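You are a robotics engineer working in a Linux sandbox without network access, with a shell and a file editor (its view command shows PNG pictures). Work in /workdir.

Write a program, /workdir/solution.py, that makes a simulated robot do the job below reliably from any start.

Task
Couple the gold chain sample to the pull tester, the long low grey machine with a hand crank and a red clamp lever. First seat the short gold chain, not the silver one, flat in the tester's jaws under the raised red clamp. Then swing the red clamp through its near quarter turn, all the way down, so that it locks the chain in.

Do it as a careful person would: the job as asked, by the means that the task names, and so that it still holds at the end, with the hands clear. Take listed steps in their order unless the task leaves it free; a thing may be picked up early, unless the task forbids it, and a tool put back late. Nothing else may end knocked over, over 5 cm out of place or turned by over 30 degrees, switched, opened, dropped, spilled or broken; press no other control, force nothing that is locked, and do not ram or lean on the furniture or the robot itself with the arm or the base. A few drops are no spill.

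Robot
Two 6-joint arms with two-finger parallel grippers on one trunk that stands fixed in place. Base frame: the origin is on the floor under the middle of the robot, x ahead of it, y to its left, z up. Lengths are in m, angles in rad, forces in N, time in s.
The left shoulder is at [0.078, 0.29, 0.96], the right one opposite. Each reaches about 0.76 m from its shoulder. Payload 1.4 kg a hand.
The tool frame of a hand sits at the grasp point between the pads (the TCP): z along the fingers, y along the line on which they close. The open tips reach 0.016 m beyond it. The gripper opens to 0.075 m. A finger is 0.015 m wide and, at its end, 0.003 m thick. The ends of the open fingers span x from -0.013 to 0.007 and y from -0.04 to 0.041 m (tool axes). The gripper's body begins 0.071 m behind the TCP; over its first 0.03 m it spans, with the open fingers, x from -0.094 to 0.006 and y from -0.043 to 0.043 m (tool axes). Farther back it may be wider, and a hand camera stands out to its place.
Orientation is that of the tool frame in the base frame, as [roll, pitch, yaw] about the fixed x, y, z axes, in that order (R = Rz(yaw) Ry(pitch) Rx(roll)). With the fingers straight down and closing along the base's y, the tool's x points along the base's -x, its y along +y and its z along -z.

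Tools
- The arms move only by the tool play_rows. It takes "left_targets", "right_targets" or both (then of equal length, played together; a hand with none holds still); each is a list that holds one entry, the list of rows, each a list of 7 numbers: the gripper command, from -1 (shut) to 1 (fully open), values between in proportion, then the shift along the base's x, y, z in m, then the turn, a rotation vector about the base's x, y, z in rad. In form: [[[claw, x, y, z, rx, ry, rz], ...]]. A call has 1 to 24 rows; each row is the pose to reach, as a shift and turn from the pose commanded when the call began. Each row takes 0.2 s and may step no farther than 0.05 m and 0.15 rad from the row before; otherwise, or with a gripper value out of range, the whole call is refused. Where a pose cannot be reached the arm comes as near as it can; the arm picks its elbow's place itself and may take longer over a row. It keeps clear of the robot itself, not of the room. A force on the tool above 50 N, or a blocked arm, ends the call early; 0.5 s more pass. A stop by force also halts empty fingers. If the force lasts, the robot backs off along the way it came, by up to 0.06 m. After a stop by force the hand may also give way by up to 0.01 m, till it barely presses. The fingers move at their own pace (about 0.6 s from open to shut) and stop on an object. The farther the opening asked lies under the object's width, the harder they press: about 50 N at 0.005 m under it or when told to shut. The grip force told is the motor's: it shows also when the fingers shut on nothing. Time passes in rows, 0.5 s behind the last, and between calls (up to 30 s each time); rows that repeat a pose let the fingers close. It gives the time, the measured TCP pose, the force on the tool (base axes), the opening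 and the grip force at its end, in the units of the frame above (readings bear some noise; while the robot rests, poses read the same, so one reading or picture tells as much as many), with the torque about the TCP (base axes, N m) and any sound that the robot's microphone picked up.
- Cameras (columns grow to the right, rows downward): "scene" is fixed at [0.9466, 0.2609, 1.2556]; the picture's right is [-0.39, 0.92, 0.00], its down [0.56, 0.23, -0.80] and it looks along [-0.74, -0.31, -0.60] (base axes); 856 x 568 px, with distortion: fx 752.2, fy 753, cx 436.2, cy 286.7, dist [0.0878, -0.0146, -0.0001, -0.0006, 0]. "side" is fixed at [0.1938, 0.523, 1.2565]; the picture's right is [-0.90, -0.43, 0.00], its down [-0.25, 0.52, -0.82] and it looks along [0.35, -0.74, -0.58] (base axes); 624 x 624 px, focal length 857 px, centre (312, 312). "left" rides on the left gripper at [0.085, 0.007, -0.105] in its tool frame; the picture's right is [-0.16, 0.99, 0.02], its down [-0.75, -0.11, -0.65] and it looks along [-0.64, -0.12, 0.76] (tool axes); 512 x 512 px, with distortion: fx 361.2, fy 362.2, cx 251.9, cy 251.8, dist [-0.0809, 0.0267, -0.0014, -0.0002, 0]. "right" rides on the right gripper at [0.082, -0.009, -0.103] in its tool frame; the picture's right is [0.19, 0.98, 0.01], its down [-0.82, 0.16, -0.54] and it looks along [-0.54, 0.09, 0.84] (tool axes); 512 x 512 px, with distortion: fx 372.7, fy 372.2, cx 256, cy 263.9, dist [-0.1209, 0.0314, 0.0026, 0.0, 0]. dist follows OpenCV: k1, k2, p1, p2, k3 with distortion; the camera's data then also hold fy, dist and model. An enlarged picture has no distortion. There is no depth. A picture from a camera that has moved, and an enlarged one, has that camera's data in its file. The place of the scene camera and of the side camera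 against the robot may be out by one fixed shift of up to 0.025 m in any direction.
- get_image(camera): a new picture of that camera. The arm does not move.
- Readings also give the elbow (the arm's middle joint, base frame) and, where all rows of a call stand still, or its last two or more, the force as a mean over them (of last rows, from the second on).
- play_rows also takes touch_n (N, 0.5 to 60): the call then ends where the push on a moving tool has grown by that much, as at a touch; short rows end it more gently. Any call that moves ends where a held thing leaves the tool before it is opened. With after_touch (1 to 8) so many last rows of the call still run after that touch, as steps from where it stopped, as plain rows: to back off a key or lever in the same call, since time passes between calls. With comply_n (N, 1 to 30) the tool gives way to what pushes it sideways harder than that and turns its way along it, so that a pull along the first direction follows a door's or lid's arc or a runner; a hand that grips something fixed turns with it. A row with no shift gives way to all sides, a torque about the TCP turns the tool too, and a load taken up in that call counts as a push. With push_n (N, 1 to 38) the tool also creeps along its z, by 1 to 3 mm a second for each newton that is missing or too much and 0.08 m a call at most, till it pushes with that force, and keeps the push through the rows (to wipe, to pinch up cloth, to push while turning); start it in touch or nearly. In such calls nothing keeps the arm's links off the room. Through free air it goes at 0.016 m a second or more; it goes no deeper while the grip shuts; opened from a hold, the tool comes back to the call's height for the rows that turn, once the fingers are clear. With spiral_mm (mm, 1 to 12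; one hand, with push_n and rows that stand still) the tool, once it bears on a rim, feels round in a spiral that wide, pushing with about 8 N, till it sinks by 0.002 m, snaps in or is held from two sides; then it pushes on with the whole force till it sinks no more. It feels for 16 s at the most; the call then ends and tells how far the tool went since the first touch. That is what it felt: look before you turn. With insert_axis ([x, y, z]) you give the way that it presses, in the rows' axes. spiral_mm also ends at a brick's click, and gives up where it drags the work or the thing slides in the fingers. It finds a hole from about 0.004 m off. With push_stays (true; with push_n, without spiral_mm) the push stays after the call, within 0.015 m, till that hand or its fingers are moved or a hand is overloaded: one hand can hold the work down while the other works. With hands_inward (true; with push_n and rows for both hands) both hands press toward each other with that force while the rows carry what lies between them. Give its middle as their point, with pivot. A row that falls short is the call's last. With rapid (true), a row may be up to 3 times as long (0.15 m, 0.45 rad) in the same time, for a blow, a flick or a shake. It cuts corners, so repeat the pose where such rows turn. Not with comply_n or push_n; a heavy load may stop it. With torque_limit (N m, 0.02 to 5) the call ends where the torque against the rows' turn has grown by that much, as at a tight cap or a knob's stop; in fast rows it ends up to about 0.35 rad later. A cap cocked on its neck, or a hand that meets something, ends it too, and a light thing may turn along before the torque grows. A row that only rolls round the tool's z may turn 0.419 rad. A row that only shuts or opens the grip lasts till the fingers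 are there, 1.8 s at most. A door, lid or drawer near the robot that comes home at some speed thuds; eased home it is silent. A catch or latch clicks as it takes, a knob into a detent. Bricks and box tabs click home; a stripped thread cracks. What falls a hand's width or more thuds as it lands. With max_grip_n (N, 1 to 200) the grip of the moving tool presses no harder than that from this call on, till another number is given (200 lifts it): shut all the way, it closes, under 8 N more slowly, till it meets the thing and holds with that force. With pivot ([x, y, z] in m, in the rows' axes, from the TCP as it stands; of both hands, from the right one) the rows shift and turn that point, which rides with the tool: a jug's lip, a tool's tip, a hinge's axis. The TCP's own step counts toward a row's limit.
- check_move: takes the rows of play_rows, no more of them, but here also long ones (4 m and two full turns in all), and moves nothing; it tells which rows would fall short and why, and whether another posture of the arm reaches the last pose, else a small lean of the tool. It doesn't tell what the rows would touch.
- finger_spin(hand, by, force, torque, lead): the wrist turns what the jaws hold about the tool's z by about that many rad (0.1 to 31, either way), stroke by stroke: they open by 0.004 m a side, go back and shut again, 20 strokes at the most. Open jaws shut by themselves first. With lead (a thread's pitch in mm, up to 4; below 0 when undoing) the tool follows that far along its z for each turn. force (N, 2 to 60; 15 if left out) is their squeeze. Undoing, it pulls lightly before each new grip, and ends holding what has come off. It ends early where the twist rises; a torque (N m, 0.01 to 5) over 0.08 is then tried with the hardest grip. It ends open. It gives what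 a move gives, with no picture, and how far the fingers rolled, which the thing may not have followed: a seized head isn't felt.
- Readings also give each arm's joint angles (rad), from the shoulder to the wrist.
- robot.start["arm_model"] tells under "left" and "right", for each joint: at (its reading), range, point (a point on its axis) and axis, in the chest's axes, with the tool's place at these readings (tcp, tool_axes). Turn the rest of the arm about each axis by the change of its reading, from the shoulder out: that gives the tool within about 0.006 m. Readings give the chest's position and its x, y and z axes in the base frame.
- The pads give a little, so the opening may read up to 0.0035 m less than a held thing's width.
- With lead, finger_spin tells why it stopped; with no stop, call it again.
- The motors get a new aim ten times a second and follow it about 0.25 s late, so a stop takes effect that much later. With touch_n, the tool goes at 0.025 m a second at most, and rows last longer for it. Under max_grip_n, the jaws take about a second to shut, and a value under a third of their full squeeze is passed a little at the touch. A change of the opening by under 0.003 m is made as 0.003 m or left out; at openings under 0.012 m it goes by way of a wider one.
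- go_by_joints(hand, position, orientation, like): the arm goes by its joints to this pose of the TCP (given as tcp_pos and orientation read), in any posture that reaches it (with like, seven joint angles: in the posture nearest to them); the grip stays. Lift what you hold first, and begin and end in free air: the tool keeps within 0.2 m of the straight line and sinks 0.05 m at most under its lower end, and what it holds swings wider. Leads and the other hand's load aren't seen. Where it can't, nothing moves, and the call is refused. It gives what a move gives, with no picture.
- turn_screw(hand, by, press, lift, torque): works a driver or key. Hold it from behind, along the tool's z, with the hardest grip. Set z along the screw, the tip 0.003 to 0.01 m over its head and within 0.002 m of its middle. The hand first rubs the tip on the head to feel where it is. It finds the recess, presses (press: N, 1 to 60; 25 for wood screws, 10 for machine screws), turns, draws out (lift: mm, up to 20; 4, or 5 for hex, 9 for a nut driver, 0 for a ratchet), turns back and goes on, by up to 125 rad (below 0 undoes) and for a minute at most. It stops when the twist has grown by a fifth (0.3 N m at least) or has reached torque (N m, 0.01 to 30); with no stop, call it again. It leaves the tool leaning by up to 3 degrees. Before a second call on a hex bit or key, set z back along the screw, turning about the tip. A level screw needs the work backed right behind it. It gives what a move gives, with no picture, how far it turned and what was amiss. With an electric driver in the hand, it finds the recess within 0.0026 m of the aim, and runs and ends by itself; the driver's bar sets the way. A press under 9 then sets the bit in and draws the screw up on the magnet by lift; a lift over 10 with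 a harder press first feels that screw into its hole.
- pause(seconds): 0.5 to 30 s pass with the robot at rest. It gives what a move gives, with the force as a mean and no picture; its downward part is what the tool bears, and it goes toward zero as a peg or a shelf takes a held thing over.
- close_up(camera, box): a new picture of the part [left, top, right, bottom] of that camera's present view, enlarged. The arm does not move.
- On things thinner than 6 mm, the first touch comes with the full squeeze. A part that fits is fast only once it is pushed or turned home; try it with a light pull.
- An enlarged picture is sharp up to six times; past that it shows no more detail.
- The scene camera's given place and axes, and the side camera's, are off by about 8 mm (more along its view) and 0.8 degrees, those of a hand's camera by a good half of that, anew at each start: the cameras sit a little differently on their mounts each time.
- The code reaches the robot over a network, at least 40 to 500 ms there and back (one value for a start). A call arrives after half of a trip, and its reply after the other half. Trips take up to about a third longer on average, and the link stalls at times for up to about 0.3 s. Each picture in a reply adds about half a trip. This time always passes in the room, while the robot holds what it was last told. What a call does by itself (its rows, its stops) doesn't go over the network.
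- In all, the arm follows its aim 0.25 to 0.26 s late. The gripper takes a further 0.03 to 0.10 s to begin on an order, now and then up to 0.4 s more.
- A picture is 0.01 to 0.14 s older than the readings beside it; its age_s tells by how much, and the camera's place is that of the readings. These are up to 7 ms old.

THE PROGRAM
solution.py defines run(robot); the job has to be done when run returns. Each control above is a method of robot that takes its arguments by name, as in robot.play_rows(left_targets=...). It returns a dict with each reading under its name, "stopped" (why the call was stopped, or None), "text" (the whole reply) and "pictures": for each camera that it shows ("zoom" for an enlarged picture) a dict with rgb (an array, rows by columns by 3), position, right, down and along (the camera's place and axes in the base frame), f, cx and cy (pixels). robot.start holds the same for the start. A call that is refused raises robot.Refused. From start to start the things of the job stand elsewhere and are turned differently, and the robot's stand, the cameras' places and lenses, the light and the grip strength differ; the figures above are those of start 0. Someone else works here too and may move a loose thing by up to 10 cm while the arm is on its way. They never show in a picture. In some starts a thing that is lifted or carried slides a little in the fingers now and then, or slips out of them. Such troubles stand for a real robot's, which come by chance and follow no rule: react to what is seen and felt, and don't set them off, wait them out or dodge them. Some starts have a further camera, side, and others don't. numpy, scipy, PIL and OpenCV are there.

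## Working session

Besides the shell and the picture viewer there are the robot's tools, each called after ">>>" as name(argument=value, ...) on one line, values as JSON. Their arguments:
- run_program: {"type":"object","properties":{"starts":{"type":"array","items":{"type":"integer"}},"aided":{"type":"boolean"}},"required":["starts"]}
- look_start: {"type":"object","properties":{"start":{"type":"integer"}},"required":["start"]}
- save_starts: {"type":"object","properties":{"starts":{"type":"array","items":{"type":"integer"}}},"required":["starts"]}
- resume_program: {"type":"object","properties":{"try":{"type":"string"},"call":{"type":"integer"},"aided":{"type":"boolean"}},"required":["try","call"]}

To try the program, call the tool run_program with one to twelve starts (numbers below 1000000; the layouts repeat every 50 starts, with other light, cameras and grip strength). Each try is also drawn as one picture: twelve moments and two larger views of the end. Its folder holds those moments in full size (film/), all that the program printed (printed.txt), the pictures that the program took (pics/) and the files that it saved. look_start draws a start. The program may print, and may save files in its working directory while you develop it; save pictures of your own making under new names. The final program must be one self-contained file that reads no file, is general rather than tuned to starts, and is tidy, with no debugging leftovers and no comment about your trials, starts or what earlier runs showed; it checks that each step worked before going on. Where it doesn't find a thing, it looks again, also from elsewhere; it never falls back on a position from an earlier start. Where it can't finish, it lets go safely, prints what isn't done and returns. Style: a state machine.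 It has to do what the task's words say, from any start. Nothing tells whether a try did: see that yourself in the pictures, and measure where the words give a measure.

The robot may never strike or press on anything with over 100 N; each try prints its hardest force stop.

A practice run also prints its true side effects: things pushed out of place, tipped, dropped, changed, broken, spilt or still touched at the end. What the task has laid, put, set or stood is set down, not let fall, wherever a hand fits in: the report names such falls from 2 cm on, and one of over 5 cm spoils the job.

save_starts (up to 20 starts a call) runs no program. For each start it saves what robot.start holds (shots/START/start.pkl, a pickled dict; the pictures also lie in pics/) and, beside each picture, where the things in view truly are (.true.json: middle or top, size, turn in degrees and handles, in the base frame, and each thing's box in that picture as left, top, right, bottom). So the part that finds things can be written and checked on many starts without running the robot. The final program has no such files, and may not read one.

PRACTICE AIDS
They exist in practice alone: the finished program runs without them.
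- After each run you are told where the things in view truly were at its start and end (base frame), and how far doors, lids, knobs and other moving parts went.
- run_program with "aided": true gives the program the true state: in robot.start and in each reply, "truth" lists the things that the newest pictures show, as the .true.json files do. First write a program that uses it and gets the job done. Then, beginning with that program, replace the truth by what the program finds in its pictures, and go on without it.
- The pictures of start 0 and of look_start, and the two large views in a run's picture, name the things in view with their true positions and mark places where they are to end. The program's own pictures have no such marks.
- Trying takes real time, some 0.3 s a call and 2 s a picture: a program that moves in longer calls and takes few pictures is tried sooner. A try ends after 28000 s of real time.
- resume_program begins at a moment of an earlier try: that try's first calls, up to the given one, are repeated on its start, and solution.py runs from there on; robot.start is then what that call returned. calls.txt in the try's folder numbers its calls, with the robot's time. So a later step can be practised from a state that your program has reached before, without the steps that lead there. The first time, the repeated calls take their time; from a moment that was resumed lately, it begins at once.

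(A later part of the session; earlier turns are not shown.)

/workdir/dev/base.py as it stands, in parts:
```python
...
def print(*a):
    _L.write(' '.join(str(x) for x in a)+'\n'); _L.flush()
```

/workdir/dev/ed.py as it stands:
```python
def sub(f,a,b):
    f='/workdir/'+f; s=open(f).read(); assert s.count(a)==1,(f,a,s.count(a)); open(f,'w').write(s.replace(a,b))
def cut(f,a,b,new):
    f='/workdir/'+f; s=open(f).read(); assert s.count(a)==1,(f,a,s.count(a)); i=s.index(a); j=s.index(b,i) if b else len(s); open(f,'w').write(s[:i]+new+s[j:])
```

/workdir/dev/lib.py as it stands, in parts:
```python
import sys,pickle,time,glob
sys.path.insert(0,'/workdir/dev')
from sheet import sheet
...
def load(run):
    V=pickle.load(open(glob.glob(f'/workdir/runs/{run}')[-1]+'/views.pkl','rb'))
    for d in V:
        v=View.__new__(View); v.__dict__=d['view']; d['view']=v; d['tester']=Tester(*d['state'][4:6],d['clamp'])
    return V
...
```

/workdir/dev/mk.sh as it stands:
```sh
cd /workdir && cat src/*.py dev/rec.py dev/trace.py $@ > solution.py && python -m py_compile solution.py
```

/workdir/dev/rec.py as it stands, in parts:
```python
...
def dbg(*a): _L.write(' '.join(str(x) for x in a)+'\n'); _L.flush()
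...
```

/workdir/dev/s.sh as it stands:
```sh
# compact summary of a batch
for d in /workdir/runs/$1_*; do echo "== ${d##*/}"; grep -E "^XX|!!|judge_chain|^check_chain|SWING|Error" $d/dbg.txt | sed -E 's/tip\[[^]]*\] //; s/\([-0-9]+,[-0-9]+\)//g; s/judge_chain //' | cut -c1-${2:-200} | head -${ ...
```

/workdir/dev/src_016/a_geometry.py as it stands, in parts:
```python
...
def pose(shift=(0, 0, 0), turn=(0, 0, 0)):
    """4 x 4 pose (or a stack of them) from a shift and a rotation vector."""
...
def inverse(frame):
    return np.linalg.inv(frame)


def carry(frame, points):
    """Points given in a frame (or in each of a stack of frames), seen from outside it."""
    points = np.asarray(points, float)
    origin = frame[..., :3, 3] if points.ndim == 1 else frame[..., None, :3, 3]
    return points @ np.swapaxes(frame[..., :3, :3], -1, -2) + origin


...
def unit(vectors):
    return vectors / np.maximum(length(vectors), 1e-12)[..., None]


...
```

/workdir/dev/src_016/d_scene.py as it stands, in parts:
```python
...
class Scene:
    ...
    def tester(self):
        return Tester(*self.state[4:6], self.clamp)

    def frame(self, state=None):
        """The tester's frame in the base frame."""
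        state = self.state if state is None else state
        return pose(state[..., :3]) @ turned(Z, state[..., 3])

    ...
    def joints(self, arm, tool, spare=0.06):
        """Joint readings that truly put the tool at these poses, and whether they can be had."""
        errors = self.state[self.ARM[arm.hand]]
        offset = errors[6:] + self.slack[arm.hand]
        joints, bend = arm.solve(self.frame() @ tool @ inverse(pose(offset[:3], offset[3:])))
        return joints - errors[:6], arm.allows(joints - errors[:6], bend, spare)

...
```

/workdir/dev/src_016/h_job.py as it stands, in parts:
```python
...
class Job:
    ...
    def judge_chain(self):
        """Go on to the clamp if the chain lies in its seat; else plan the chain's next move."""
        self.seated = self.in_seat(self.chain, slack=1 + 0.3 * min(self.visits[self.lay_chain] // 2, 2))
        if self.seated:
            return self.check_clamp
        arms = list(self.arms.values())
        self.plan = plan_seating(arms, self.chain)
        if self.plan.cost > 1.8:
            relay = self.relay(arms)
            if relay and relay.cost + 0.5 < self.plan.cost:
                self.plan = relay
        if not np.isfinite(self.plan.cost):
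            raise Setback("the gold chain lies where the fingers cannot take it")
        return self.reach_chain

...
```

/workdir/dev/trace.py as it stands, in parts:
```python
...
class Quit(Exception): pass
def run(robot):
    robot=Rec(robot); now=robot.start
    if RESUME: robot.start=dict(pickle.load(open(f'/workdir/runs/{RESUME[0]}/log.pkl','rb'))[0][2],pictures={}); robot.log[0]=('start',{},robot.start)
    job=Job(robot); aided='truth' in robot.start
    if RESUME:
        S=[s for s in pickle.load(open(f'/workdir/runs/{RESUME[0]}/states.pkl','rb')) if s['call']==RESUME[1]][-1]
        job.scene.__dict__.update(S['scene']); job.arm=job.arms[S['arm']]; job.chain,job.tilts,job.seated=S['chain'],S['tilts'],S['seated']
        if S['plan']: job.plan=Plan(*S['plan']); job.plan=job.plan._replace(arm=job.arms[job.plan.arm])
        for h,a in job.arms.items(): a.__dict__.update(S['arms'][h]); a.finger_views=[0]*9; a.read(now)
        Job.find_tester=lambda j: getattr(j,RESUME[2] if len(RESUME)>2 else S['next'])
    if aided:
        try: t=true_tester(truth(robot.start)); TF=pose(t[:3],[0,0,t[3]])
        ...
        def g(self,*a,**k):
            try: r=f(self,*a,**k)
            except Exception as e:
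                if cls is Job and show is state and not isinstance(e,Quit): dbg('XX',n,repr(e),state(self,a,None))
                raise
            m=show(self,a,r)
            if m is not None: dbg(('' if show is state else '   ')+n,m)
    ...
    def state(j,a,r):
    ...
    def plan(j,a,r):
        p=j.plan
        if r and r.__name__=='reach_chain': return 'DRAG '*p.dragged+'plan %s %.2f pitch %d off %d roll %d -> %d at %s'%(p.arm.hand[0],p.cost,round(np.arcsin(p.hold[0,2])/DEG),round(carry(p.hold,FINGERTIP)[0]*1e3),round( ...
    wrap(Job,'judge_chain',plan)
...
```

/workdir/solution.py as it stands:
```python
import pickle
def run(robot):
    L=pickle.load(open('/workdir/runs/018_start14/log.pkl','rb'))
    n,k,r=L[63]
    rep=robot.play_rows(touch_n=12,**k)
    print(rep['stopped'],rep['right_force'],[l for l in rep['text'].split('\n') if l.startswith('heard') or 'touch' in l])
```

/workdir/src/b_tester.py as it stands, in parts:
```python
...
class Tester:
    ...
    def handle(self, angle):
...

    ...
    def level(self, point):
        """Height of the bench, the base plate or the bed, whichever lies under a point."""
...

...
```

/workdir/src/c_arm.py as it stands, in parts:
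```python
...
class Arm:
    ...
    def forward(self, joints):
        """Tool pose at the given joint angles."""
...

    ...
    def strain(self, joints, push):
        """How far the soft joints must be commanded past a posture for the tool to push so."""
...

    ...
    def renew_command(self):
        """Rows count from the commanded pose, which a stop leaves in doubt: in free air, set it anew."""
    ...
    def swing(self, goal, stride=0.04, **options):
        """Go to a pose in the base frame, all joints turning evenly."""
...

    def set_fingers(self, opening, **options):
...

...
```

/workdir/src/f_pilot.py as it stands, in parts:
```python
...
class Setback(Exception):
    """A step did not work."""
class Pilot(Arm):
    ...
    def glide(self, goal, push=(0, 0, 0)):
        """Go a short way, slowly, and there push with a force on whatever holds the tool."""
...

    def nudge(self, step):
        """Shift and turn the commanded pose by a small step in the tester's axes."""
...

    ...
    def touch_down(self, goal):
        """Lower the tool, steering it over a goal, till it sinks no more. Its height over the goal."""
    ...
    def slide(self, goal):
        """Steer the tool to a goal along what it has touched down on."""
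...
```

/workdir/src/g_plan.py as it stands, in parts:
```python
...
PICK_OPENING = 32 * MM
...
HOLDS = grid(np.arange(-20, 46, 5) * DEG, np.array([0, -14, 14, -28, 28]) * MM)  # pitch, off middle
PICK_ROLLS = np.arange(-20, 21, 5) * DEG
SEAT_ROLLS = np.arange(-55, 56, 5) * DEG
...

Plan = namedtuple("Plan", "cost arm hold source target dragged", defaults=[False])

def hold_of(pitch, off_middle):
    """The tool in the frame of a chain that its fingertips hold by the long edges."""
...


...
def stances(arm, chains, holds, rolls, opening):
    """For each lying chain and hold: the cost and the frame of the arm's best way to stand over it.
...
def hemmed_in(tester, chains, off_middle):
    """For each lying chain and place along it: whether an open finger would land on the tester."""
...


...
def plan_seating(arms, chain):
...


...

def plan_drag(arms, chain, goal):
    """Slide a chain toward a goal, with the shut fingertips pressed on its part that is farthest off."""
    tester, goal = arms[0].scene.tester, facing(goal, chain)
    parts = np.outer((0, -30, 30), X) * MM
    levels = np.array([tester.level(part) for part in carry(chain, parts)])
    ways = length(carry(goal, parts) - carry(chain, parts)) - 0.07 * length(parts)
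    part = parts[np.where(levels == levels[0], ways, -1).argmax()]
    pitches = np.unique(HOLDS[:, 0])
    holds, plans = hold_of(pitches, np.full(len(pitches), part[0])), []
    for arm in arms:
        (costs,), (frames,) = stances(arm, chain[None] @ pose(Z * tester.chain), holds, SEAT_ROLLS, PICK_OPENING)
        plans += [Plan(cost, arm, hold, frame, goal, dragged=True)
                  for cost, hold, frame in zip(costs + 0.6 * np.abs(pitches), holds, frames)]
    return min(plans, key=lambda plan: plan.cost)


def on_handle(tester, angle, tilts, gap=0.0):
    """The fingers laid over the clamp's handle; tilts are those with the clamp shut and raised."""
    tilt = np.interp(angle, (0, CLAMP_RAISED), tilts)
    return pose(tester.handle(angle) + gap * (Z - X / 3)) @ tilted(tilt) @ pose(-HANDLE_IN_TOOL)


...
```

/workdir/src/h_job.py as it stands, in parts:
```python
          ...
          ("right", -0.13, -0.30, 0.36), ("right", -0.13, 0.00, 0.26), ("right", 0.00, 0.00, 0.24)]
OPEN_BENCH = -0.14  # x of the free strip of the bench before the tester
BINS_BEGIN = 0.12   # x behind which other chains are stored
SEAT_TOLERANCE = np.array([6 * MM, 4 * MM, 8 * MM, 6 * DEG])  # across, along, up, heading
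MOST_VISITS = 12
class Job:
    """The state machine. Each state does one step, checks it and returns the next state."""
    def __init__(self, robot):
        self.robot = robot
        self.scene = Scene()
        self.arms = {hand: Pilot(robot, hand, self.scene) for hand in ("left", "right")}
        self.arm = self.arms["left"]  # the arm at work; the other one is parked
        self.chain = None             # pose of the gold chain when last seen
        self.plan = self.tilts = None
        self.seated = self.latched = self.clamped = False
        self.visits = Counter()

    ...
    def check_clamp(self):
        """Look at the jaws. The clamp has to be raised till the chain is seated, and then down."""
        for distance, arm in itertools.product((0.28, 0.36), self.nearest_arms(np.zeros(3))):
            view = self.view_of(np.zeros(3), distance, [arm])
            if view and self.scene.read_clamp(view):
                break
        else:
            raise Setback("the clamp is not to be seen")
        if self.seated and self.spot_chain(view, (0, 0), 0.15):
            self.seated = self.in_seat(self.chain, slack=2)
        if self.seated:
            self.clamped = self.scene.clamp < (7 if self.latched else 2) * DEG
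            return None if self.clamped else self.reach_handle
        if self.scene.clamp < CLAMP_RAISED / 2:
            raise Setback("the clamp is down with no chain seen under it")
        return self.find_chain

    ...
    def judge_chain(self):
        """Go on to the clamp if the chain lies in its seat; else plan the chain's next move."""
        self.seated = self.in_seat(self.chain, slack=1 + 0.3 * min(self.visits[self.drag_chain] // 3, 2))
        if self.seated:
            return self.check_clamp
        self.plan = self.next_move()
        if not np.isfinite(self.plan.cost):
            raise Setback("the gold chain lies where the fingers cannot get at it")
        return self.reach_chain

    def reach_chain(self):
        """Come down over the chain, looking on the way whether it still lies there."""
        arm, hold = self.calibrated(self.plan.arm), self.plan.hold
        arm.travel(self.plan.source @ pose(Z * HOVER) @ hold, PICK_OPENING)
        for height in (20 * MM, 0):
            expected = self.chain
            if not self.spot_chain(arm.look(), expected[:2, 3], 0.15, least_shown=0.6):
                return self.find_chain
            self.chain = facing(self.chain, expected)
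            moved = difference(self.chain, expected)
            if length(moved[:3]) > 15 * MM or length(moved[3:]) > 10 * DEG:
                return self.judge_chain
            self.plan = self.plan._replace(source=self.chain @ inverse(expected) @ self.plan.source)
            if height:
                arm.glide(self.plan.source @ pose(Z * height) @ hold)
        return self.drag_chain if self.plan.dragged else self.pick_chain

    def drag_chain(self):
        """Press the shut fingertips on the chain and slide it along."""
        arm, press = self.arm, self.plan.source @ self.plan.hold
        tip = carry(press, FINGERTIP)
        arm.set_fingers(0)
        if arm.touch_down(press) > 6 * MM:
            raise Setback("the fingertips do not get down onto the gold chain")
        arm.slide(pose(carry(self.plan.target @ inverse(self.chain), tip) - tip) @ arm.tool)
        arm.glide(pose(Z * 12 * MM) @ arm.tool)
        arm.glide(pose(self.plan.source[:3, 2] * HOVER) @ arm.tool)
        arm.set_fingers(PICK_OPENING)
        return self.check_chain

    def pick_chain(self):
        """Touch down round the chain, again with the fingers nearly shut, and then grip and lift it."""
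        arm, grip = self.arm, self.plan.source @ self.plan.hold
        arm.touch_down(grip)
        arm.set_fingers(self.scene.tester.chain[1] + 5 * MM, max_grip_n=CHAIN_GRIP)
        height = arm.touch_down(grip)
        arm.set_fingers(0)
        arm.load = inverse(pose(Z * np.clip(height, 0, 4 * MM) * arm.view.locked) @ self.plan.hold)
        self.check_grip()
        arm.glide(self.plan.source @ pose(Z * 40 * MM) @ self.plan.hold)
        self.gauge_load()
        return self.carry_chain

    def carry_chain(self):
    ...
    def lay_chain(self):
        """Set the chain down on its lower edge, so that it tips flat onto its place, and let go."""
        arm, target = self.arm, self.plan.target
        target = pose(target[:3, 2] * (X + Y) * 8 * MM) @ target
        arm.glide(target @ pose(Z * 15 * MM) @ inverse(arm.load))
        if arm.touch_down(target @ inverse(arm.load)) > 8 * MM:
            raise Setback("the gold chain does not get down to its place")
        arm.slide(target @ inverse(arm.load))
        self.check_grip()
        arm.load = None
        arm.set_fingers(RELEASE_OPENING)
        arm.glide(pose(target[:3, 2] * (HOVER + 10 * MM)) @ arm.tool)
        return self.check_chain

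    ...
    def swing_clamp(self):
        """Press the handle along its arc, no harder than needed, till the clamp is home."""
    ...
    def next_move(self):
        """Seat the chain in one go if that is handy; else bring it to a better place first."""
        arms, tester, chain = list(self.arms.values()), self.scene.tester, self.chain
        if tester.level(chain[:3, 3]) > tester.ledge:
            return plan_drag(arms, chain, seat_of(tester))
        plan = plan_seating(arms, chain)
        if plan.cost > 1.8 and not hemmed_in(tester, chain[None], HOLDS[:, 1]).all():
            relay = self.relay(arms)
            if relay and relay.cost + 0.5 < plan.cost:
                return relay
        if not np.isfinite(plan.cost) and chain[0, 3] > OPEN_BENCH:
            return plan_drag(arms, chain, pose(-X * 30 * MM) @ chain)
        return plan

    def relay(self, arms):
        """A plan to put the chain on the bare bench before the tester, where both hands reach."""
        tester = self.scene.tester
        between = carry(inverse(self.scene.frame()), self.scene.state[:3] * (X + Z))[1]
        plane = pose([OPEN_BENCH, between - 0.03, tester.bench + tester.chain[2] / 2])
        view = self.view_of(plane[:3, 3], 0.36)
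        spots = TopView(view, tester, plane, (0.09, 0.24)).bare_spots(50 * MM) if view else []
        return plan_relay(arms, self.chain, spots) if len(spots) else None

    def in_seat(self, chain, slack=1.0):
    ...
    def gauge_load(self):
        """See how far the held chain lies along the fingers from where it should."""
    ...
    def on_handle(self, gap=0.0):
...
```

```bash
cd /workdir && grep -l thud runs/*/dbg.txt; python - <<'E'
import pickle
print([(s['call'],s['next']) for s in pickle.load(open('/workdir/runs/018_start14/states.pkl','rb'))][-6:])
E
cat > dev/e7.py <<'E'
RESUME=('018_start14',[s['call'] for s in pickle.load(open('/workdir/runs/018_start14/states.pkl','rb')) if s['next']=='swing_clamp'][0],'exp')
def exp(self):
    arm=self.arm
    try: self.swing_clamp()
    except Setback: pass
    self.scene.clamp=0
    for tilt,over in ((35,22),(50,16)):
      self.tilts=np.array([tilt,tilt])*DEG; HANDLE_IN_TOOL[2]=(16-over)*MM
      for gap,push,stride in ((12,6,0.01),(30,8,0.02),(50,10,0.04)):
        out=[]
        for _ in range(6):
            try:
                arm.glide(self.on_handle(0.04)); arm.renew_command(); arm.glide(self.on_handle(gap*MM))
            except Setback: out.append('x')
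            tool=self.on_handle(); j=self.scene.joints(arm,tool)[0]
            j+=arm.strain(j,self.scene.frame()[:3,:3]@(push*unit(tool[:3,0]-0.6*Z)))
            ok=arm.swing(arm.forward(j),stride)
            out.append('-' if ok else self.robot.last['stopped'][50:80])
        dbg(tilt,over,gap,push,stride,out,carry(inverse(arm.tool),self.scene.tester.handle(0))*1e3)
    raise Quit()
Job.exp=exp
E
sh dev/mk.sh dev/e7.py
```

```text
[(46, 'reach_handle'), (50, 'swing_clamp'), (63, None), (66, 'check_clamp'), (70, None), (71, None)]
```

>>> resume_program(try="018_start14", call=50)

```text
start 14: the program crashed; ended at 78 s after 0 calls; force stops 0; side effects: the hand isn't clear of puller clamp; picture: runs/021_start14/film.png
truly, at the start (base frame, m): chain test length middle [0.461, 0.036, 0.645], turned 128.0 degrees; pull tester jaws top [0.565, 0.014, 0.686], turned -88.0 degrees; pull tester clamp middle [0.594, 0.015, 0.754], turned to 80.0 degrees (shut 0.0, open 80.0); pull tester crank middle [0.576, -0.191, 0.694], turned to 0.0 degrees (shut 0.0, open 360.0); pull tester power switch middle [0.574, 0.096, 0.732], turned to -0.0 degrees (shut 0.0, open 24.0); chain test length middle [0.44, 0.194, 0.645], turned -88.0 degrees; green pass tub middle [0.494, -0.431, 0.664], turned -101.0 degrees; magnifying glass middle [0.586, 0.422, 0.65], turned -107.0 degrees
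truly, at the end (base frame, m): chain test length middle [0.565, 0.012, 0.688], turned 94.0 degrees; pull tester jaws top [0.565, 0.014, 0.686], turned -88.0 degrees; pull tester clamp middle [0.594, 0.015, 0.754], turned to 80.0 degrees (shut 0.0, open 80.0); pull tester power switch middle [0.574, 0.096, 0.732], turned to -0.0 degrees (shut 0.0, open 24.0); bead hank middle [0.794, -0.009, 0.679], turned -2.0 degrees; pull tester crank middle [0.576, -0.191, 0.694], turned to 0.0 degrees (shut 0.0, open 360.0); open parts bin middle [0.802, -0.009, 0.674], turned -91.0 degrees; bead hank middle [0.813, -0.01, 0.657], turned 0.0 degrees; bead hank middle [0.814, -0.144, 0.679], turned 5.0 degrees; chain test length middle [0.44, 0.194, 0.645], turned -88.0 degrees; velvet cloth middle [0.767, 0.204, 0.643], its own corners [[0.669, 0.314, 0.646], [0.684, 0.087, 0.643], [0.858, 0.097, 0.644], [0.842, 0.323, 0.643]], 100% lying open; open parts bin middle [0.821, -0.143, 0.674], turned -89.0 degrees; bead hank middle [0.832, -0.143, 0.657], turned 4.0 degrees; bead hank middle [0.76, -0.3, 0.679], turned 20.0 degrees; open parts bin middle [0.767, -0.298, 0.674], turned -68.0 degrees; magnifying glass middle [0.586, 0.422, 0.65], turned -107.0 degrees
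truly, parts that move: pull tester clamp turns from 0 (shut) to 80 (open) degrees: 80 at the start, 80 to 80 on the way, 80 at the end; pull tester crank turns from 0 (shut) to 360 (open) degrees: 0 at the start, 0 to 0 on the way, 0 at the end; pull tester power switch turns from 0 (shut) to 24 (open) degrees: -0 at the start, -0 to -0 on the way, -0 at the end
Traceback (most recent call last):
  File "solution.py", line 1487, in run
    try: job.run()
         ~~~~~~~^^
  File "solution.py", line 1101, in run
    state = state()
  File "solution.py", line 1451, in g
    m=show(self,a,r)
  File "solution.py", line 1458, in state
    A=j.arm; return 't%.0f c%d %s tip%s op%.1f chain%s %s'%(robot.last['time'],len(robot.log),A.hand[0],carry(A.tool,FINGERTIP)*1e3,A.opening*1e3,P(j.chain if A.load is None else A.tool@A.load),true_now())
                                                                                                                                                                                                  ~~~~~~~~^^
  File "solution.py", line 1439, in true_now
    c=truth(robot.last).get('chain test length')
      ~~~~~^^^^^^^^^^^^
  File "solution.py", line 1406, in truth
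    for t in r['truth']: T.setdefault(t['name'],t)
             ~^^^^^^^^^
KeyError: 'truth'
```

```bash
cd /workdir && grep -E "^(35|50) |Error|heard" runs/021_start14/dbg.txt | cut -c1-260
```

```text
KeyError: 'truth'
heard []
```

>>> resume_program(try="018_start14", call=50, aided=true)

```text
start 14: the program ran to its end; ended at 321 s after 123 calls; force stops 0; side effects: none; picture: runs/022_start14/film.png
truly, at the start (base frame, m): chain test length middle [0.461, 0.036, 0.645], turned 128.0 degrees; pull tester jaws top [0.565, 0.014, 0.686], turned -88.0 degrees; pull tester clamp middle [0.594, 0.015, 0.754], turned to 80.0 degrees (shut 0.0, open 80.0); pull tester crank middle [0.576, -0.191, 0.694], turned to 0.0 degrees (shut 0.0, open 360.0); pull tester power switch middle [0.574, 0.096, 0.732], turned to -0.0 degrees (shut 0.0, open 24.0); chain test length middle [0.44, 0.194, 0.645], turned -88.0 degrees; green pass tub middle [0.494, -0.431, 0.664], turned -101.0 degrees; magnifying glass middle [0.586, 0.422, 0.65], turned -107.0 degrees
truly, at the end (base frame, m): chain test length middle [0.564, 0.012, 0.688], turned 93.0 degrees; pull tester jaws top [0.565, 0.014, 0.686], turned -88.0 degrees; pull tester clamp middle [0.547, 0.013, 0.703], turned to 0.2 degrees (shut 0.0, open 80.0); pull tester power switch middle [0.574, 0.096, 0.732], turned to -0.0 degrees (shut 0.0, open 24.0); pull tester crank middle [0.576, -0.191, 0.694], turned to 0.0 degrees (shut 0.0, open 360.0); chain test length middle [0.44, 0.194, 0.645], turned -88.0 degrees; bead hank middle [0.794, -0.009, 0.679], turned -2.0 degrees; open parts bin middle [0.802, -0.009, 0.674], turned -91.0 degrees; bead hank middle [0.813, -0.01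, 0.657], turned 0.0 degrees; bead hank middle [0.814, -0.144, 0.679], turned 5.0 degrees; velvet cloth middle [0.767, 0.204, 0.643], its own corners [[0.669, 0.314, 0.646], [0.684, 0.087, 0.643], [0.858, 0.097, 0.644], [0.842, 0.323, 0.643]], 100% lying open; open parts bin middle [0.821, -0.143, 0.674], turned -89.0 degrees; bead hank middle [0.76, -0.3, 0.679], turned 20.0 degrees; green pass tub middle [0.494, -0.431, 0.664], turned -101.0 degrees; open parts bin middle [0.767, -0.298, 0.674], turned -68.0 degrees; magnifying glass middle [0.586, 0.422, 0.65], turned -107.0 degrees
truly, parts that move: pull tester clamp turns from 0 (shut) to 80 (open) degrees: 80 at the start, -0 to 80 on the way, 0.2 at the end; pull tester crank turns from 0 (shut) to 360 (open) degrees: 0 at the start, 0 to 0 on the way, 0 at the end; pull tester power switch turns from 0 (shut) to 24 (open) degrees: -0 at the start, -0 to -0 on the way, -0 at the end
```

```bash
cd /workdir && grep -E "^(35|50) |Error|heard" runs/022_start14/dbg.txt | cut -c1-260
```

```text
35 22 12 6 0.01 ['-', '-', '-', '-', '-', '-'] [ 8.8 -0.5  6.7]
35 22 30 8 0.02 ['-', '-', '-', '-', '-', '-'] [ 6.1 -1.7  7.6]
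35 22 50 10 0.04 ['-', '-', '-', '-', '-', '-'] [-18.2   3.4  20. ]
50 16 12 6 0.01 ['-', '-', '-', '-', '-', '-'] [ 7.4 -1.6  5.9]
50 16 30 8 0.02 ['-', '-', '-', '-', '-', '-'] [ 3.   2.7 21.4]
50 16 50 10 0.04 ['-', '-', '-', '-', '-', '-'] [-83.4  19.8 -10.2]
heard [(14, 'heard: click')]
```

```bash
cd /workdir && cat > /tmp/p.py <<'E'
import sys; sys.path.insert(0,'/workdir/dev')
from ed import *
sub('src/h_job.py','''            self.seated = self.in_seat(self.chain, slack=2)
''','''            ends_hidden = self.scene.clamp < CLAMP_RAISED - 20 * DEG
            self.seated = self.in_seat(self.chain, slack=np.array([2, 10 if ends_hidden else 2, 2, 2]))
''')
sub('src/h_job.py','''        arm.slide(pose(carry(self.plan.target @ inverse(self.chain), tip) - tip) @ arm.tool)
''','''        goal = pose(carry(self.plan.target @ inverse(self.chain), tip) - tip) @ arm.tool
        arm.nudge(np.r_[-Z * 8 * MM, 0, 0, 0])
        arm.slide(goal)
''')
sub('dev/trace.py',"    job=Job(robot); aided='truth' in robot.start","    job=Job(robot); aided='truth' in now")
E
python /tmp/p.py; cat > dev/e8.py <<'E'
_lay=Job.lay_chain
def lay_chain(self):
    if self.in_seat(self.plan.target) and not getattr(self,'spoilt',0):
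        self.spoilt=1; g=np.random.default_rng(int(abs(self.scene.state[0])*1e6))
        d=g.choice([-1,1],3)*g.uniform([7,3,0],[15,6,12]); dbg('   judge_chain SPOIL',d)
        self.plan=self.plan._replace(target=pose([d[0]*MM,d[1]*MM,0],d[2]*DEG*Z)@self.plan.target)
    return _lay(self)
Job.lay_chain=lay_chain
E
sh dev/mk.sh dev/e8.py && echo ok
```

```text
ok
```

>>> run_program(starts=[19,20,22,23,25], aided=true)

```text
start 19: the program ran to its end; ended at 172 s after 104 calls; force stops 0; side effects: none; picture: runs/023_start19/film.png
truly, at the start (base frame, m): chain test length middle [0.456, 0.045, 0.729], turned 129.0 degrees; pull tester jaws top [0.556, -0.111, 0.776], turned -95.0 degrees; pull tester clamp middle [0.589, -0.114, 0.853], turned to 80.0 degrees (shut 0.0, open 80.0); pull tester crank middle [0.538, -0.341, 0.786], turned to 0.0 degrees (shut 0.0, open 360.0); pull tester power switch middle [0.578, -0.021, 0.829], turned to -0.0 degrees (shut 0.0, open 24.0); chain test length middle [0.517, 0.344, 0.729], turned -95.0 degrees
truly, at the end (base frame, m): chain test length middle [0.555, -0.111, 0.779], turned 86.0 degrees; pull tester jaws top [0.556, -0.111, 0.776], turned -95.0 degrees; pull tester clamp middle [0.535, -0.109, 0.796], turned to 0.1 degrees (shut 0.0, open 80.0); pull tester crank middle [0.538, -0.341, 0.786], turned to 0.0 degrees (shut 0.0, open 360.0); green pass tub middle [0.426, -0.573, 0.752], turned -86.0 degrees
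truly, parts that move: pull tester clamp turns from 0 (shut) to 80 (open) degrees: 80 at the start, 0 to 80 on the way, 0.1 at the end; pull tester crank turns from 0 (shut) to 360 (open) degrees: 0 at the start, 0 to 0 on the way, 0 at the end; pull tester power switch turns from 0 (shut) to 24 (open) degrees: -0 at the start, -0 to -0 on the way, -0 at the end
Done: the gold chain lies in the jaws and the red clamp is down on it.

start 20: the program ran to its end; ended at 152 s after 92 calls; force stops 0; side effects: none; picture: runs/023_start20/film.png
truly, at the start (base frame, m): chain test length middle [0.426, 0.094, 0.723], turned 124.0 degrees; pull tester jaws top [0.603, -0.087, 0.768], turned -95.0 degrees; pull tester clamp middle [0.635, -0.09, 0.844], turned to 80.0 degrees (shut 0.0, open 80.0); chain test length middle [0.532, 0.52, 0.723], turned -95.0 degrees; pull tester crank middle [0.585, -0.312, 0.778], turned to 0.0 degrees (shut 0.0, open 360.0); pull tester power switch middle [0.625, 0.002, 0.819], turned to -0.0 degrees (shut 0.0, open 24.0)
truly, at the end (base frame, m): chain test length middle [0.604, -0.091, 0.771], turned 81.0 degrees; pull tester jaws top [0.603, -0.087, 0.768], turned -95.0 degrees; pull tester clamp middle [0.582, -0.085, 0.788], turned to 0.2 degrees (shut 0.0, open 80.0); green pass tub middle [0.474, -0.516, 0.745], turned -123.0 degrees
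truly, parts that move: pull tester clamp turns from 0 (shut) to 80 (open) degrees: 80 at the start, 0.2 to 80 on the way, 0.2 at the end; pull tester crank turns from 0 (shut) to 360 (open) degrees: 0 at the start, 0 to 0 on the way, 0 at the end; pull tester power switch turns from 0 (shut) to 24 (open) degrees: -0 at the start, -0 to -0 on the way, -0 at the end
Done: the gold chain lies in the jaws and the red clamp is down on it.

start 22: the program ran to its end; ended at 139 s after 84 calls; force stops 0; side effects: none; picture: runs/023_start22/film.png
truly, at the start (base frame, m): chain test length middle [0.538, 0.123, 0.756], turned 46.0 degrees; pull tester jaws top [0.555, -0.14, 0.805], turned -96.0 degrees; pull tester clamp middle [0.586, -0.143, 0.88], turned to 80.0 degrees (shut 0.0, open 80.0); chain test length middle [0.479, 0.388, 0.756], turned -96.0 degrees; pull tester power switch middle [0.577, -0.053, 0.86], turned to -0.0 degrees (shut 0.0, open 24.0); nickel tester power switch middle [0.584, 0.578, 0.851], turned to -0.0 degrees (shut 0.0, open 24.0); pull tester crank middle [0.535, -0.361, 0.817], turned to 0.0 degrees (shut 0.0, open 360.0); nickel tester test button middle [0.594, 0.629, 0.855], slid to -0.0 (shut 0.0, open 0.004)
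truly, at the end (base frame, m): chain test length middle [0.557, -0.141, 0.808], turned -99.0 degrees; pull tester jaws top [0.555, -0.14, 0.805], turned -96.0 degrees; pull tester clamp middle [0.535, -0.137, 0.826], turned to 0.3 degrees (shut 0.0, open 80.0); pull tester crank middle [0.535, -0.361, 0.817], turned to 0.0 degrees (shut 0.0, open 360.0); green pass tub middle [0.435, -0.583, 0.782], turned -41.0 degrees; nickel tester power switch middle [0.584, 0.578, 0.851], turned to -0.0 degrees (shut 0.0, open 24.0)
truly, parts that move: pull tester clamp turns from 0 (shut) to 80 (open) degrees: 80 at the start, 0.3 to 80 on the way, 0.3 at the end; pull tester power switch turns from 0 (shut) to 24 (open) degrees: -0 at the start, -0 to -0 on the way, -0 at the end; nickel tester power switch turns from 0 (shut) to 24 (open) degrees: -0 at the start, -0 to -0 on the way, -0 at the end; pull tester crank turns from 0 (shut) to 360 (open) degrees: 0 at the start, 0 to 0 on the way, 0 at the end; nickel tester test button slides from 0 (shut) to 4 (open) mm: -0 at the start, -0 to -0 on the way, -0 at the end
Done: the gold chain lies in the jaws and the red clamp is down on it.

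start 23: the program ran to its end; ended at 163 s after 97 calls; force stops 0; side effects: none; picture: runs/023_start23/film.png
truly, at the start (base frame, m): chain test length middle [0.525, 0.26, 0.719], turned -103.0 degrees; pull tester jaws top [0.584, 0.022, 0.764], turned -84.0 degrees; pull tester clamp middle [0.612, 0.025, 0.831], turned to 80.0 degrees (shut 0.0, open 80.0); pull tester power switch middle [0.587, 0.101, 0.813], turned to -0.0 degrees (shut 0.0, open 24.0); chain test length middle [0.498, 0.377, 0.719], turned -84.0 degrees; pull tester crank middle [0.609, -0.174, 0.775], turned to 0.0 degrees (shut 0.0, open 360.0); magnifying glass middle [0.629, 0.414, 0.726], turned -63.0 degrees; green pass tub middle [0.525, -0.39, 0.741], turned -72.0 degrees; nickel tester power switch middle [0.478, 0.638, 0.804], turned to -0.0 degrees (shut 0.0, open 24.0)
truly, at the end (base frame, m): chain test length middle [0.585, 0.018, 0.766], turned 94.0 degrees; pull tester jaws top [0.584, 0.022, 0.764], turned -84.0 degrees; pull tester clamp middle [0.566, 0.02, 0.783], turned to 0.2 degrees (shut 0.0, open 80.0); nickel tester power switch middle [0.478, 0.638, 0.804], turned to -0.0 degrees (shut 0.0, open 24.0)
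truly, parts that move: pull tester clamp turns from 0 (shut) to 80 (open) degrees: 80 at the start, 0.2 to 80 on the way, 0.2 at the end; pull tester power switch turns from 0 (shut) to 24 (open) degrees: -0 at the start, -0 to -0 on the way, -0 at the end; pull tester crank turns from 0 (shut) to 360 (open) degrees: 0 at the start, 0 to 0 on the way, 0 at the end; nickel tester power switch turns from 0 (shut) to 24 (open) degrees: -0 at the start, -0 to -0 on the way, -0 at the end; nickel tester test button slides from 0 (shut) to 4 (open) mm: -0 at the start, -0 to -0 on the way, -0 at the end
Done: the gold chain lies in the jaws and the red clamp is down on it.

start 25: the program ran to its end; ended at 572 s after 395 calls; force stops 0; side effects: none; picture: runs/023_start25/film.png
truly, at the start (base frame, m): chain test length middle [0.45, 0.09, 0.779], turned 122.0 degrees; pull tester jaws top [0.63, -0.086, 0.825], turned -96.0 degrees; pull tester clamp middle [0.661, -0.089, 0.901], turned to 80.0 degrees (shut 0.0, open 80.0); pull tester crank middle [0.611, -0.307, 0.836], turned to 0.0 degrees (shut 0.0, open 360.0); chain test length middle [0.591, 0.362, 0.779], turned -96.0 degrees; green pass tub middle [0.503, -0.594, 0.804], turned -116.0 degrees; pull tester power switch middle [0.652, 0.001, 0.878], turned to -0.0 degrees (shut 0.0, open 24.0)
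truly, at the end (base frame, m): chain test length middle [0.609, -0.089, 0.829], turned 113.0 degrees; pull tester jaws top [0.63, -0.086, 0.825], turned -96.0 degrees; pull tester clamp middle [0.661, -0.089, 0.901], turned to 80.0 degrees (shut 0.0, open 80.0); pull tester crank middle [0.611, -0.307, 0.836], turned to 0.0 degrees (shut 0.0, open 360.0); green pass tub middle [0.503, -0.594, 0.804], turned -116.0 degrees
truly, parts that move: pull tester clamp turns from 0 (shut) to 80 (open) degrees: 80 at the start, 80 to 80 on the way, 80 at the end; pull tester crank turns from 0 (shut) to 360 (open) degrees: 0 at the start, 0 to 0 on the way, 0 at the end; pull tester power switch turns from 0 (shut) to 24 (open) degrees: -0 at the start, -0 to -0 on the way, -0 at the end
Not done: the gold chain is neither seated in the jaws nor clamped.
```

```bash
cd /workdir && for s in 19 20 22 23; do echo "== $s"; grep -E "DRAG|^check_chain|^XX" runs/023_start$s/dbg.txt | sed -E 's/tip\[[^]]*\] //; s/check_chain t[0-9]+ c[0-9]+ //; s/judge_chain //; s/ -> .*//' | cut -c1-90; done; echo == 25; grep -A200 SPOIL runs/023_start25/dbg.txt | grep -E "DRAG|^check_chain|touch_d|slide" | sed -E 's/tip\[[^]]*\] //; s/check_chain t[0-9]+ c[0-9]+ //; s/judge_chain //; s/ -> .*//; s/  +/ /g' | head -28 | cut -c1-140
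```

```text
== 19
r op21.2 chain(-6.0 2.9 3.1 91) TRUE (-5.5 2.6 2.9 91) h6
   DRAG plan r 0.34 pitch 0 off 0 roll -15
r op32.0 chain(-0.3 -0.0 3.1 91) TRUE (0.8 0.2 2.9 91) h6
== 20
r op20.7 chain(8.8 5.0 3.0 86) TRUE (9.8 4.5 2.9 86) h6
   DRAG plan r 0.80 pitch 10 off 0 roll -35
r op31.8 chain(1.1 -3.3 3.0 85) TRUE (1.5 -4.3 2.9 86) h6
== 22
l op20.5 chain(-10.8 -4.5 3.2 88) TRUE (-10.6 -3.7 3.1 88) h6
   DRAG plan r 0.35 pitch 0 off 0 roll -20
r op32.0 chain(2.5 -0.7 3.2 87) TRUE (3.2 -1.2 3.1 87) h6
== 23
l op21.0 chain(8.9 -3.7 2.9 88) TRUE (8.8 -2.9 2.3 88) h5
   DRAG plan r 0.90 pitch 10 off 0 roll -40
r op31.8 chain(1.1 -3.1 2.9 87) TRUE (0.6 -3.9 2.3 88) h5
== 25
 touch_down [ 2.1 1.4 3.1 0.2 -0.2 0.1] F[-0.9 0.1 0.7] strain 10.6 TRUE (-9.5 -4.1 6.6 100) h13
 slide [ 1.1 0.3 2.6 0.1 -0.2 -0.2] F[0.9 1. 2.6] strain [1.4 3.2 9.8] TRUE (-10.4 -5.2 5.6 100) h12
r op21.3 chain(-10.1 -3.5 3.1 99) TRUE (-10.4 -5.2 3.6 100) h7
 DRAG plan r 0.56 pitch 20 off 30 roll -20
 touch_down [ 0.7 1.5 -1.4 0.4 -0.2 0.1] F[2.2 1.5 3. ] strain 12.0 TRUE (-10.4 -5.2 3.6 100) h7
 slide [-0.6 -0.9 -4.4 -0.2 0.2 0. ] F[-12.5 -6.7 1.3] strain [10.2 1.2 15.6] TRUE (-12.4 -4.4 3.6 101) h7
r op31.9 chain(-10.3 -3.9 3.1 100) TRUE (-13.3 -5.5 3.6 102) h7
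 DRAG plan r 0.51 pitch 15 off 30 roll -20
 touch_down [ 1.2 2.1 -1.2 0.4 -0.3 -0.1] F[11.7 5.5 4.3] strain 11.6 TRUE (-13.3 -5.5 3.6 102) h7
 slide [ 0.9 -2. -3.5 -0.2 -0.1 -0.3] F[7. 0.7 3.8] strain [ 14.9 -20.9 16.1] TRUE (-14.4 -4.6 3.6 103) h7
r op31.9 chain(-13.7 -4.2 3.1 102) TRUE (-15.5 -3.7 3.6 104) h7
 DRAG plan r 0.51 pitch 15 off 30 roll -20
 touch_down [ 0.2 1.4 -1.3 0.1 -0.4 0.1] F[4.6 1.5 4. ] strain 14.5 TRUE (-15.5 -3.7 3.6 104) h7
 slide [ 0.5 -1.2 -4.1 -0.1 0.1 -0.1] F[-7.5 -6.8 2.8] strain [ 14.5 -17.8 18.4] TRUE (-13.5 -3.5 3.6 104) h7
r op31.9 chain(-15.4 -2.9 3.1 104) TRUE (-14.5 -3.6 3.6 105) h7
 DRAG plan r 0.51 pitch 15 off 30 roll -20
 touch_down [ 2.5 2.4 -1.5 0.6 -0.8 0.1] F[-0.9 0.1 4.5] strain 11.2 TRUE (-14.5 -3.6 3.6 105) h7
 slide [-2.6 -1.2 -4.4 -0.2 0.3 -0.2] F[-9.8 -7. 7.2] strain [-13.5 -21.3 14.6] TRUE (-14.6 -2.6 3.6 104) h7
r op31.9 chain(-14.5 -2.1 3.1 105) TRUE (-14.5 -3.6 3.6 104) h7
 DRAG plan r 0.51 pitch 15 off 30 roll -20
 touch_down [ 0.9 0.8 -1.3 0.3 -0.3 0.1] F[5. 2.5 4.6] strain 9.2 TRUE (-14.5 -3.6 3.6 104) h7
 slide [-0.7 -0.6 -3. -0. -0. -0.5] F[-4. -4.7 3.5] strain [ 9.6 -7.2 14.4] TRUE (-13.6 -2.5 3.6 105) h7
r op31.9 chain(-15.1 -2.2 3.1 104) TRUE (-14.6 -2.6 3.6 106) h7
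 DRAG plan r 0.52 pitch 15 off 30 roll -20
 touch_down [ 1.4 1.1 -2. 0.3 -0.5 0. ] F[-11. -5.3 0.4] strain 9.3 TRUE (-14.6 -2.6 3.6 106) h7
 slide [ 0.2 -1.3 -2.1 -0.5 -0. -0.1] F[ 3.9 -0.3 5.1] strain [ 6. -14.8 15.1] TRUE (-13.7 -1.6 3.6 106) h7
r op31.9 chain(-15.6 -1.2 3.1 106) TRUE (-15.6 -2.7 3.6 107) h7
 DRAG plan r 0.51 pitch 10 off 30 roll -20
```

```bash
cd /workdir && cat > /tmp/p.py <<'E'
import sys; sys.path.insert(0,'/workdir/dev')
from ed import *
cut('src/g_plan.py','def plan_drag(arms','def on_handle(tester','''def plan_raking(arms, chain, way):
    """Pull a chain toward the robot with the shut fingertips, set down behind it or else on it."""
    behind = chain[:3, 1] * np.sign(chain[0, 1]) * CHAIN_SIZE[1]
    starts = pose([behind, np.zeros(3)] + Z * CHAIN_SIZE) @ chain
    pitches = np.unique(HOLDS[:, 0])
    holds, plans = hold_of(pitches, 0 * pitches), []
    for arm in arms:
        costs, frames = stances(arm, starts, holds, SEAT_ROLLS, PICK_OPENING)
        costs += 0.6 * np.abs(pitches) + [[0], [0.7]]
        start, i = np.unravel_index(costs.argmin(), costs.shape)
        stroke = pose(-X * way - behind / 2 * (start == 0))
        plans.append(Plan(costs[start, i], arm, holds[i], frames[start, i], stroke @ frames[start, i], raked=True))
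    return min(plans, key=lambda plan: plan.cost)


''')
sub('src/g_plan.py','source target dragged"','source target raked"')
sub('src/g_plan.py','PICK_ROLLS = np.arange(-20, 21, 5) * DEG','PICK_ROLLS = np.arange(-10, 11, 5) * DEG')
cut('src/h_job.py','''        return self.drag_chain if''','''    def pick_chain''','''        return self.rake_chain if self.plan.raked else self.pick_chain

    def rake_chain(self):
        """Press the shut fingertips down and pull the chain out to where it can be gripped."""
        arm, source = self.arm, self.plan.source
        arm.set_fingers(0)
        if arm.touch_down(source @ self.plan.hold) > 8 * MM:
            raise Setback("the fingertips do not get down to the gold chain")
        arm.nudge(np.r_[-Z * 8 * MM, 0, 0, 0])
        arm.slide(self.plan.target @ self.plan.hold)
        arm.glide(pose(Z * 25 * MM) @ arm.tool)
        arm.glide(pose(source[:3, 2] * 40 * MM) @ arm.tool)
        arm.set_fingers(PICK_OPENING)
        return self.check_chain

''')
sub('src/h_job.py','self.visits[self.drag_chain] // 3','self.visits[self.lay_chain] // 2')
sub('src/h_job.py','np.array([6 * MM, 4 * MM, 8 * MM, 6 * DEG])','np.array([7 * MM, 5 * MM, 8 * MM, 7 * DEG])')
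sub('src/h_job.py','(X + Y) * 8 * MM) @ target','(X + Y) * 10 * MM) @ target')
cut('src/h_job.py','''        if tester.level(chain[:3, 3]) > tester.ledge:
''','''    def relay(self''','''        plan = plan_seating(arms, chain)
        on_bed = tester.level(chain[:3, 3]) > tester.ledge
        if plan.cost > 1.8 and not on_bed and not hemmed_in(tester, chain[None], HOLDS[:, 1]).all():
            relay = self.relay(arms)
            if relay and relay.cost + 0.5 < plan.cost:
                plan = relay
        awkward = not np.isfinite(plan.cost) or (self.missed and abs(plan.source[2, 1]) > 3 * DEG)
        way = min(chain[0, 3] - (OPEN_BED if on_bed else OPEN_BENCH), 30 * MM)
        if awkward and way > 4 * MM:
            raking = plan_raking(arms, chain, way)
            if np.isfinite(raking.cost):
                plan, self.missed = raking, False
        return plan

''')
sub('src/h_job.py','''OPEN_BENCH = -0.14  # x of the free strip of the bench before the tester
''','''OPEN_BENCH = -0.14  # x of the free strip of the bench before the tester
OPEN_BED = -0.02    # x at which the raised clamp leaves room to grip a chain on the tester's bed
''')
sub('src/h_job.py','''        self.seated = self.latched = self.clamped = False
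''','''        self.missed = False           # whether the last grip failed
        self.seated = self.latched = self.clamped = False
''')
sub('src/h_job.py','''        arm, grip = self.arm, self.plan.source @ self.plan.hold
''','''        arm, grip, self.missed = self.arm, self.plan.source @ self.plan.hold, True
''')
sub('src/h_job.py','''        self.gauge_load()
        return self.carry_chain''','''        self.gauge_load()
        self.missed = False
        return self.carry_chain''')
sub('dev/trace.py','p.dragged','p.raked'); sub('dev/trace.py','drag_chain','rake_chain')
E
python /tmp/p.py; sh dev/mk.sh dev/e8.py && cat > dev/q.sh <<'E'
# very compact summary
for d in $(ls -d /workdir/runs/$1_* | sort -t t -k3 -n); do echo "== ${d##*start}"; grep -E "DRAG|SPOIL|^check_chain|^XX|!!|Error" $d/dbg.txt | sed -E 's/tip\[[^]]*\] //; s/check_chain t[0-9]+ c[0-9]+ //; s/judge_chain //; s/ -> .*//; s/op[0-9.]+ //; s/Setback//' | cut -c1-${2:-150} | head -${3:-10}; done
E
```

```text
(no output)
```

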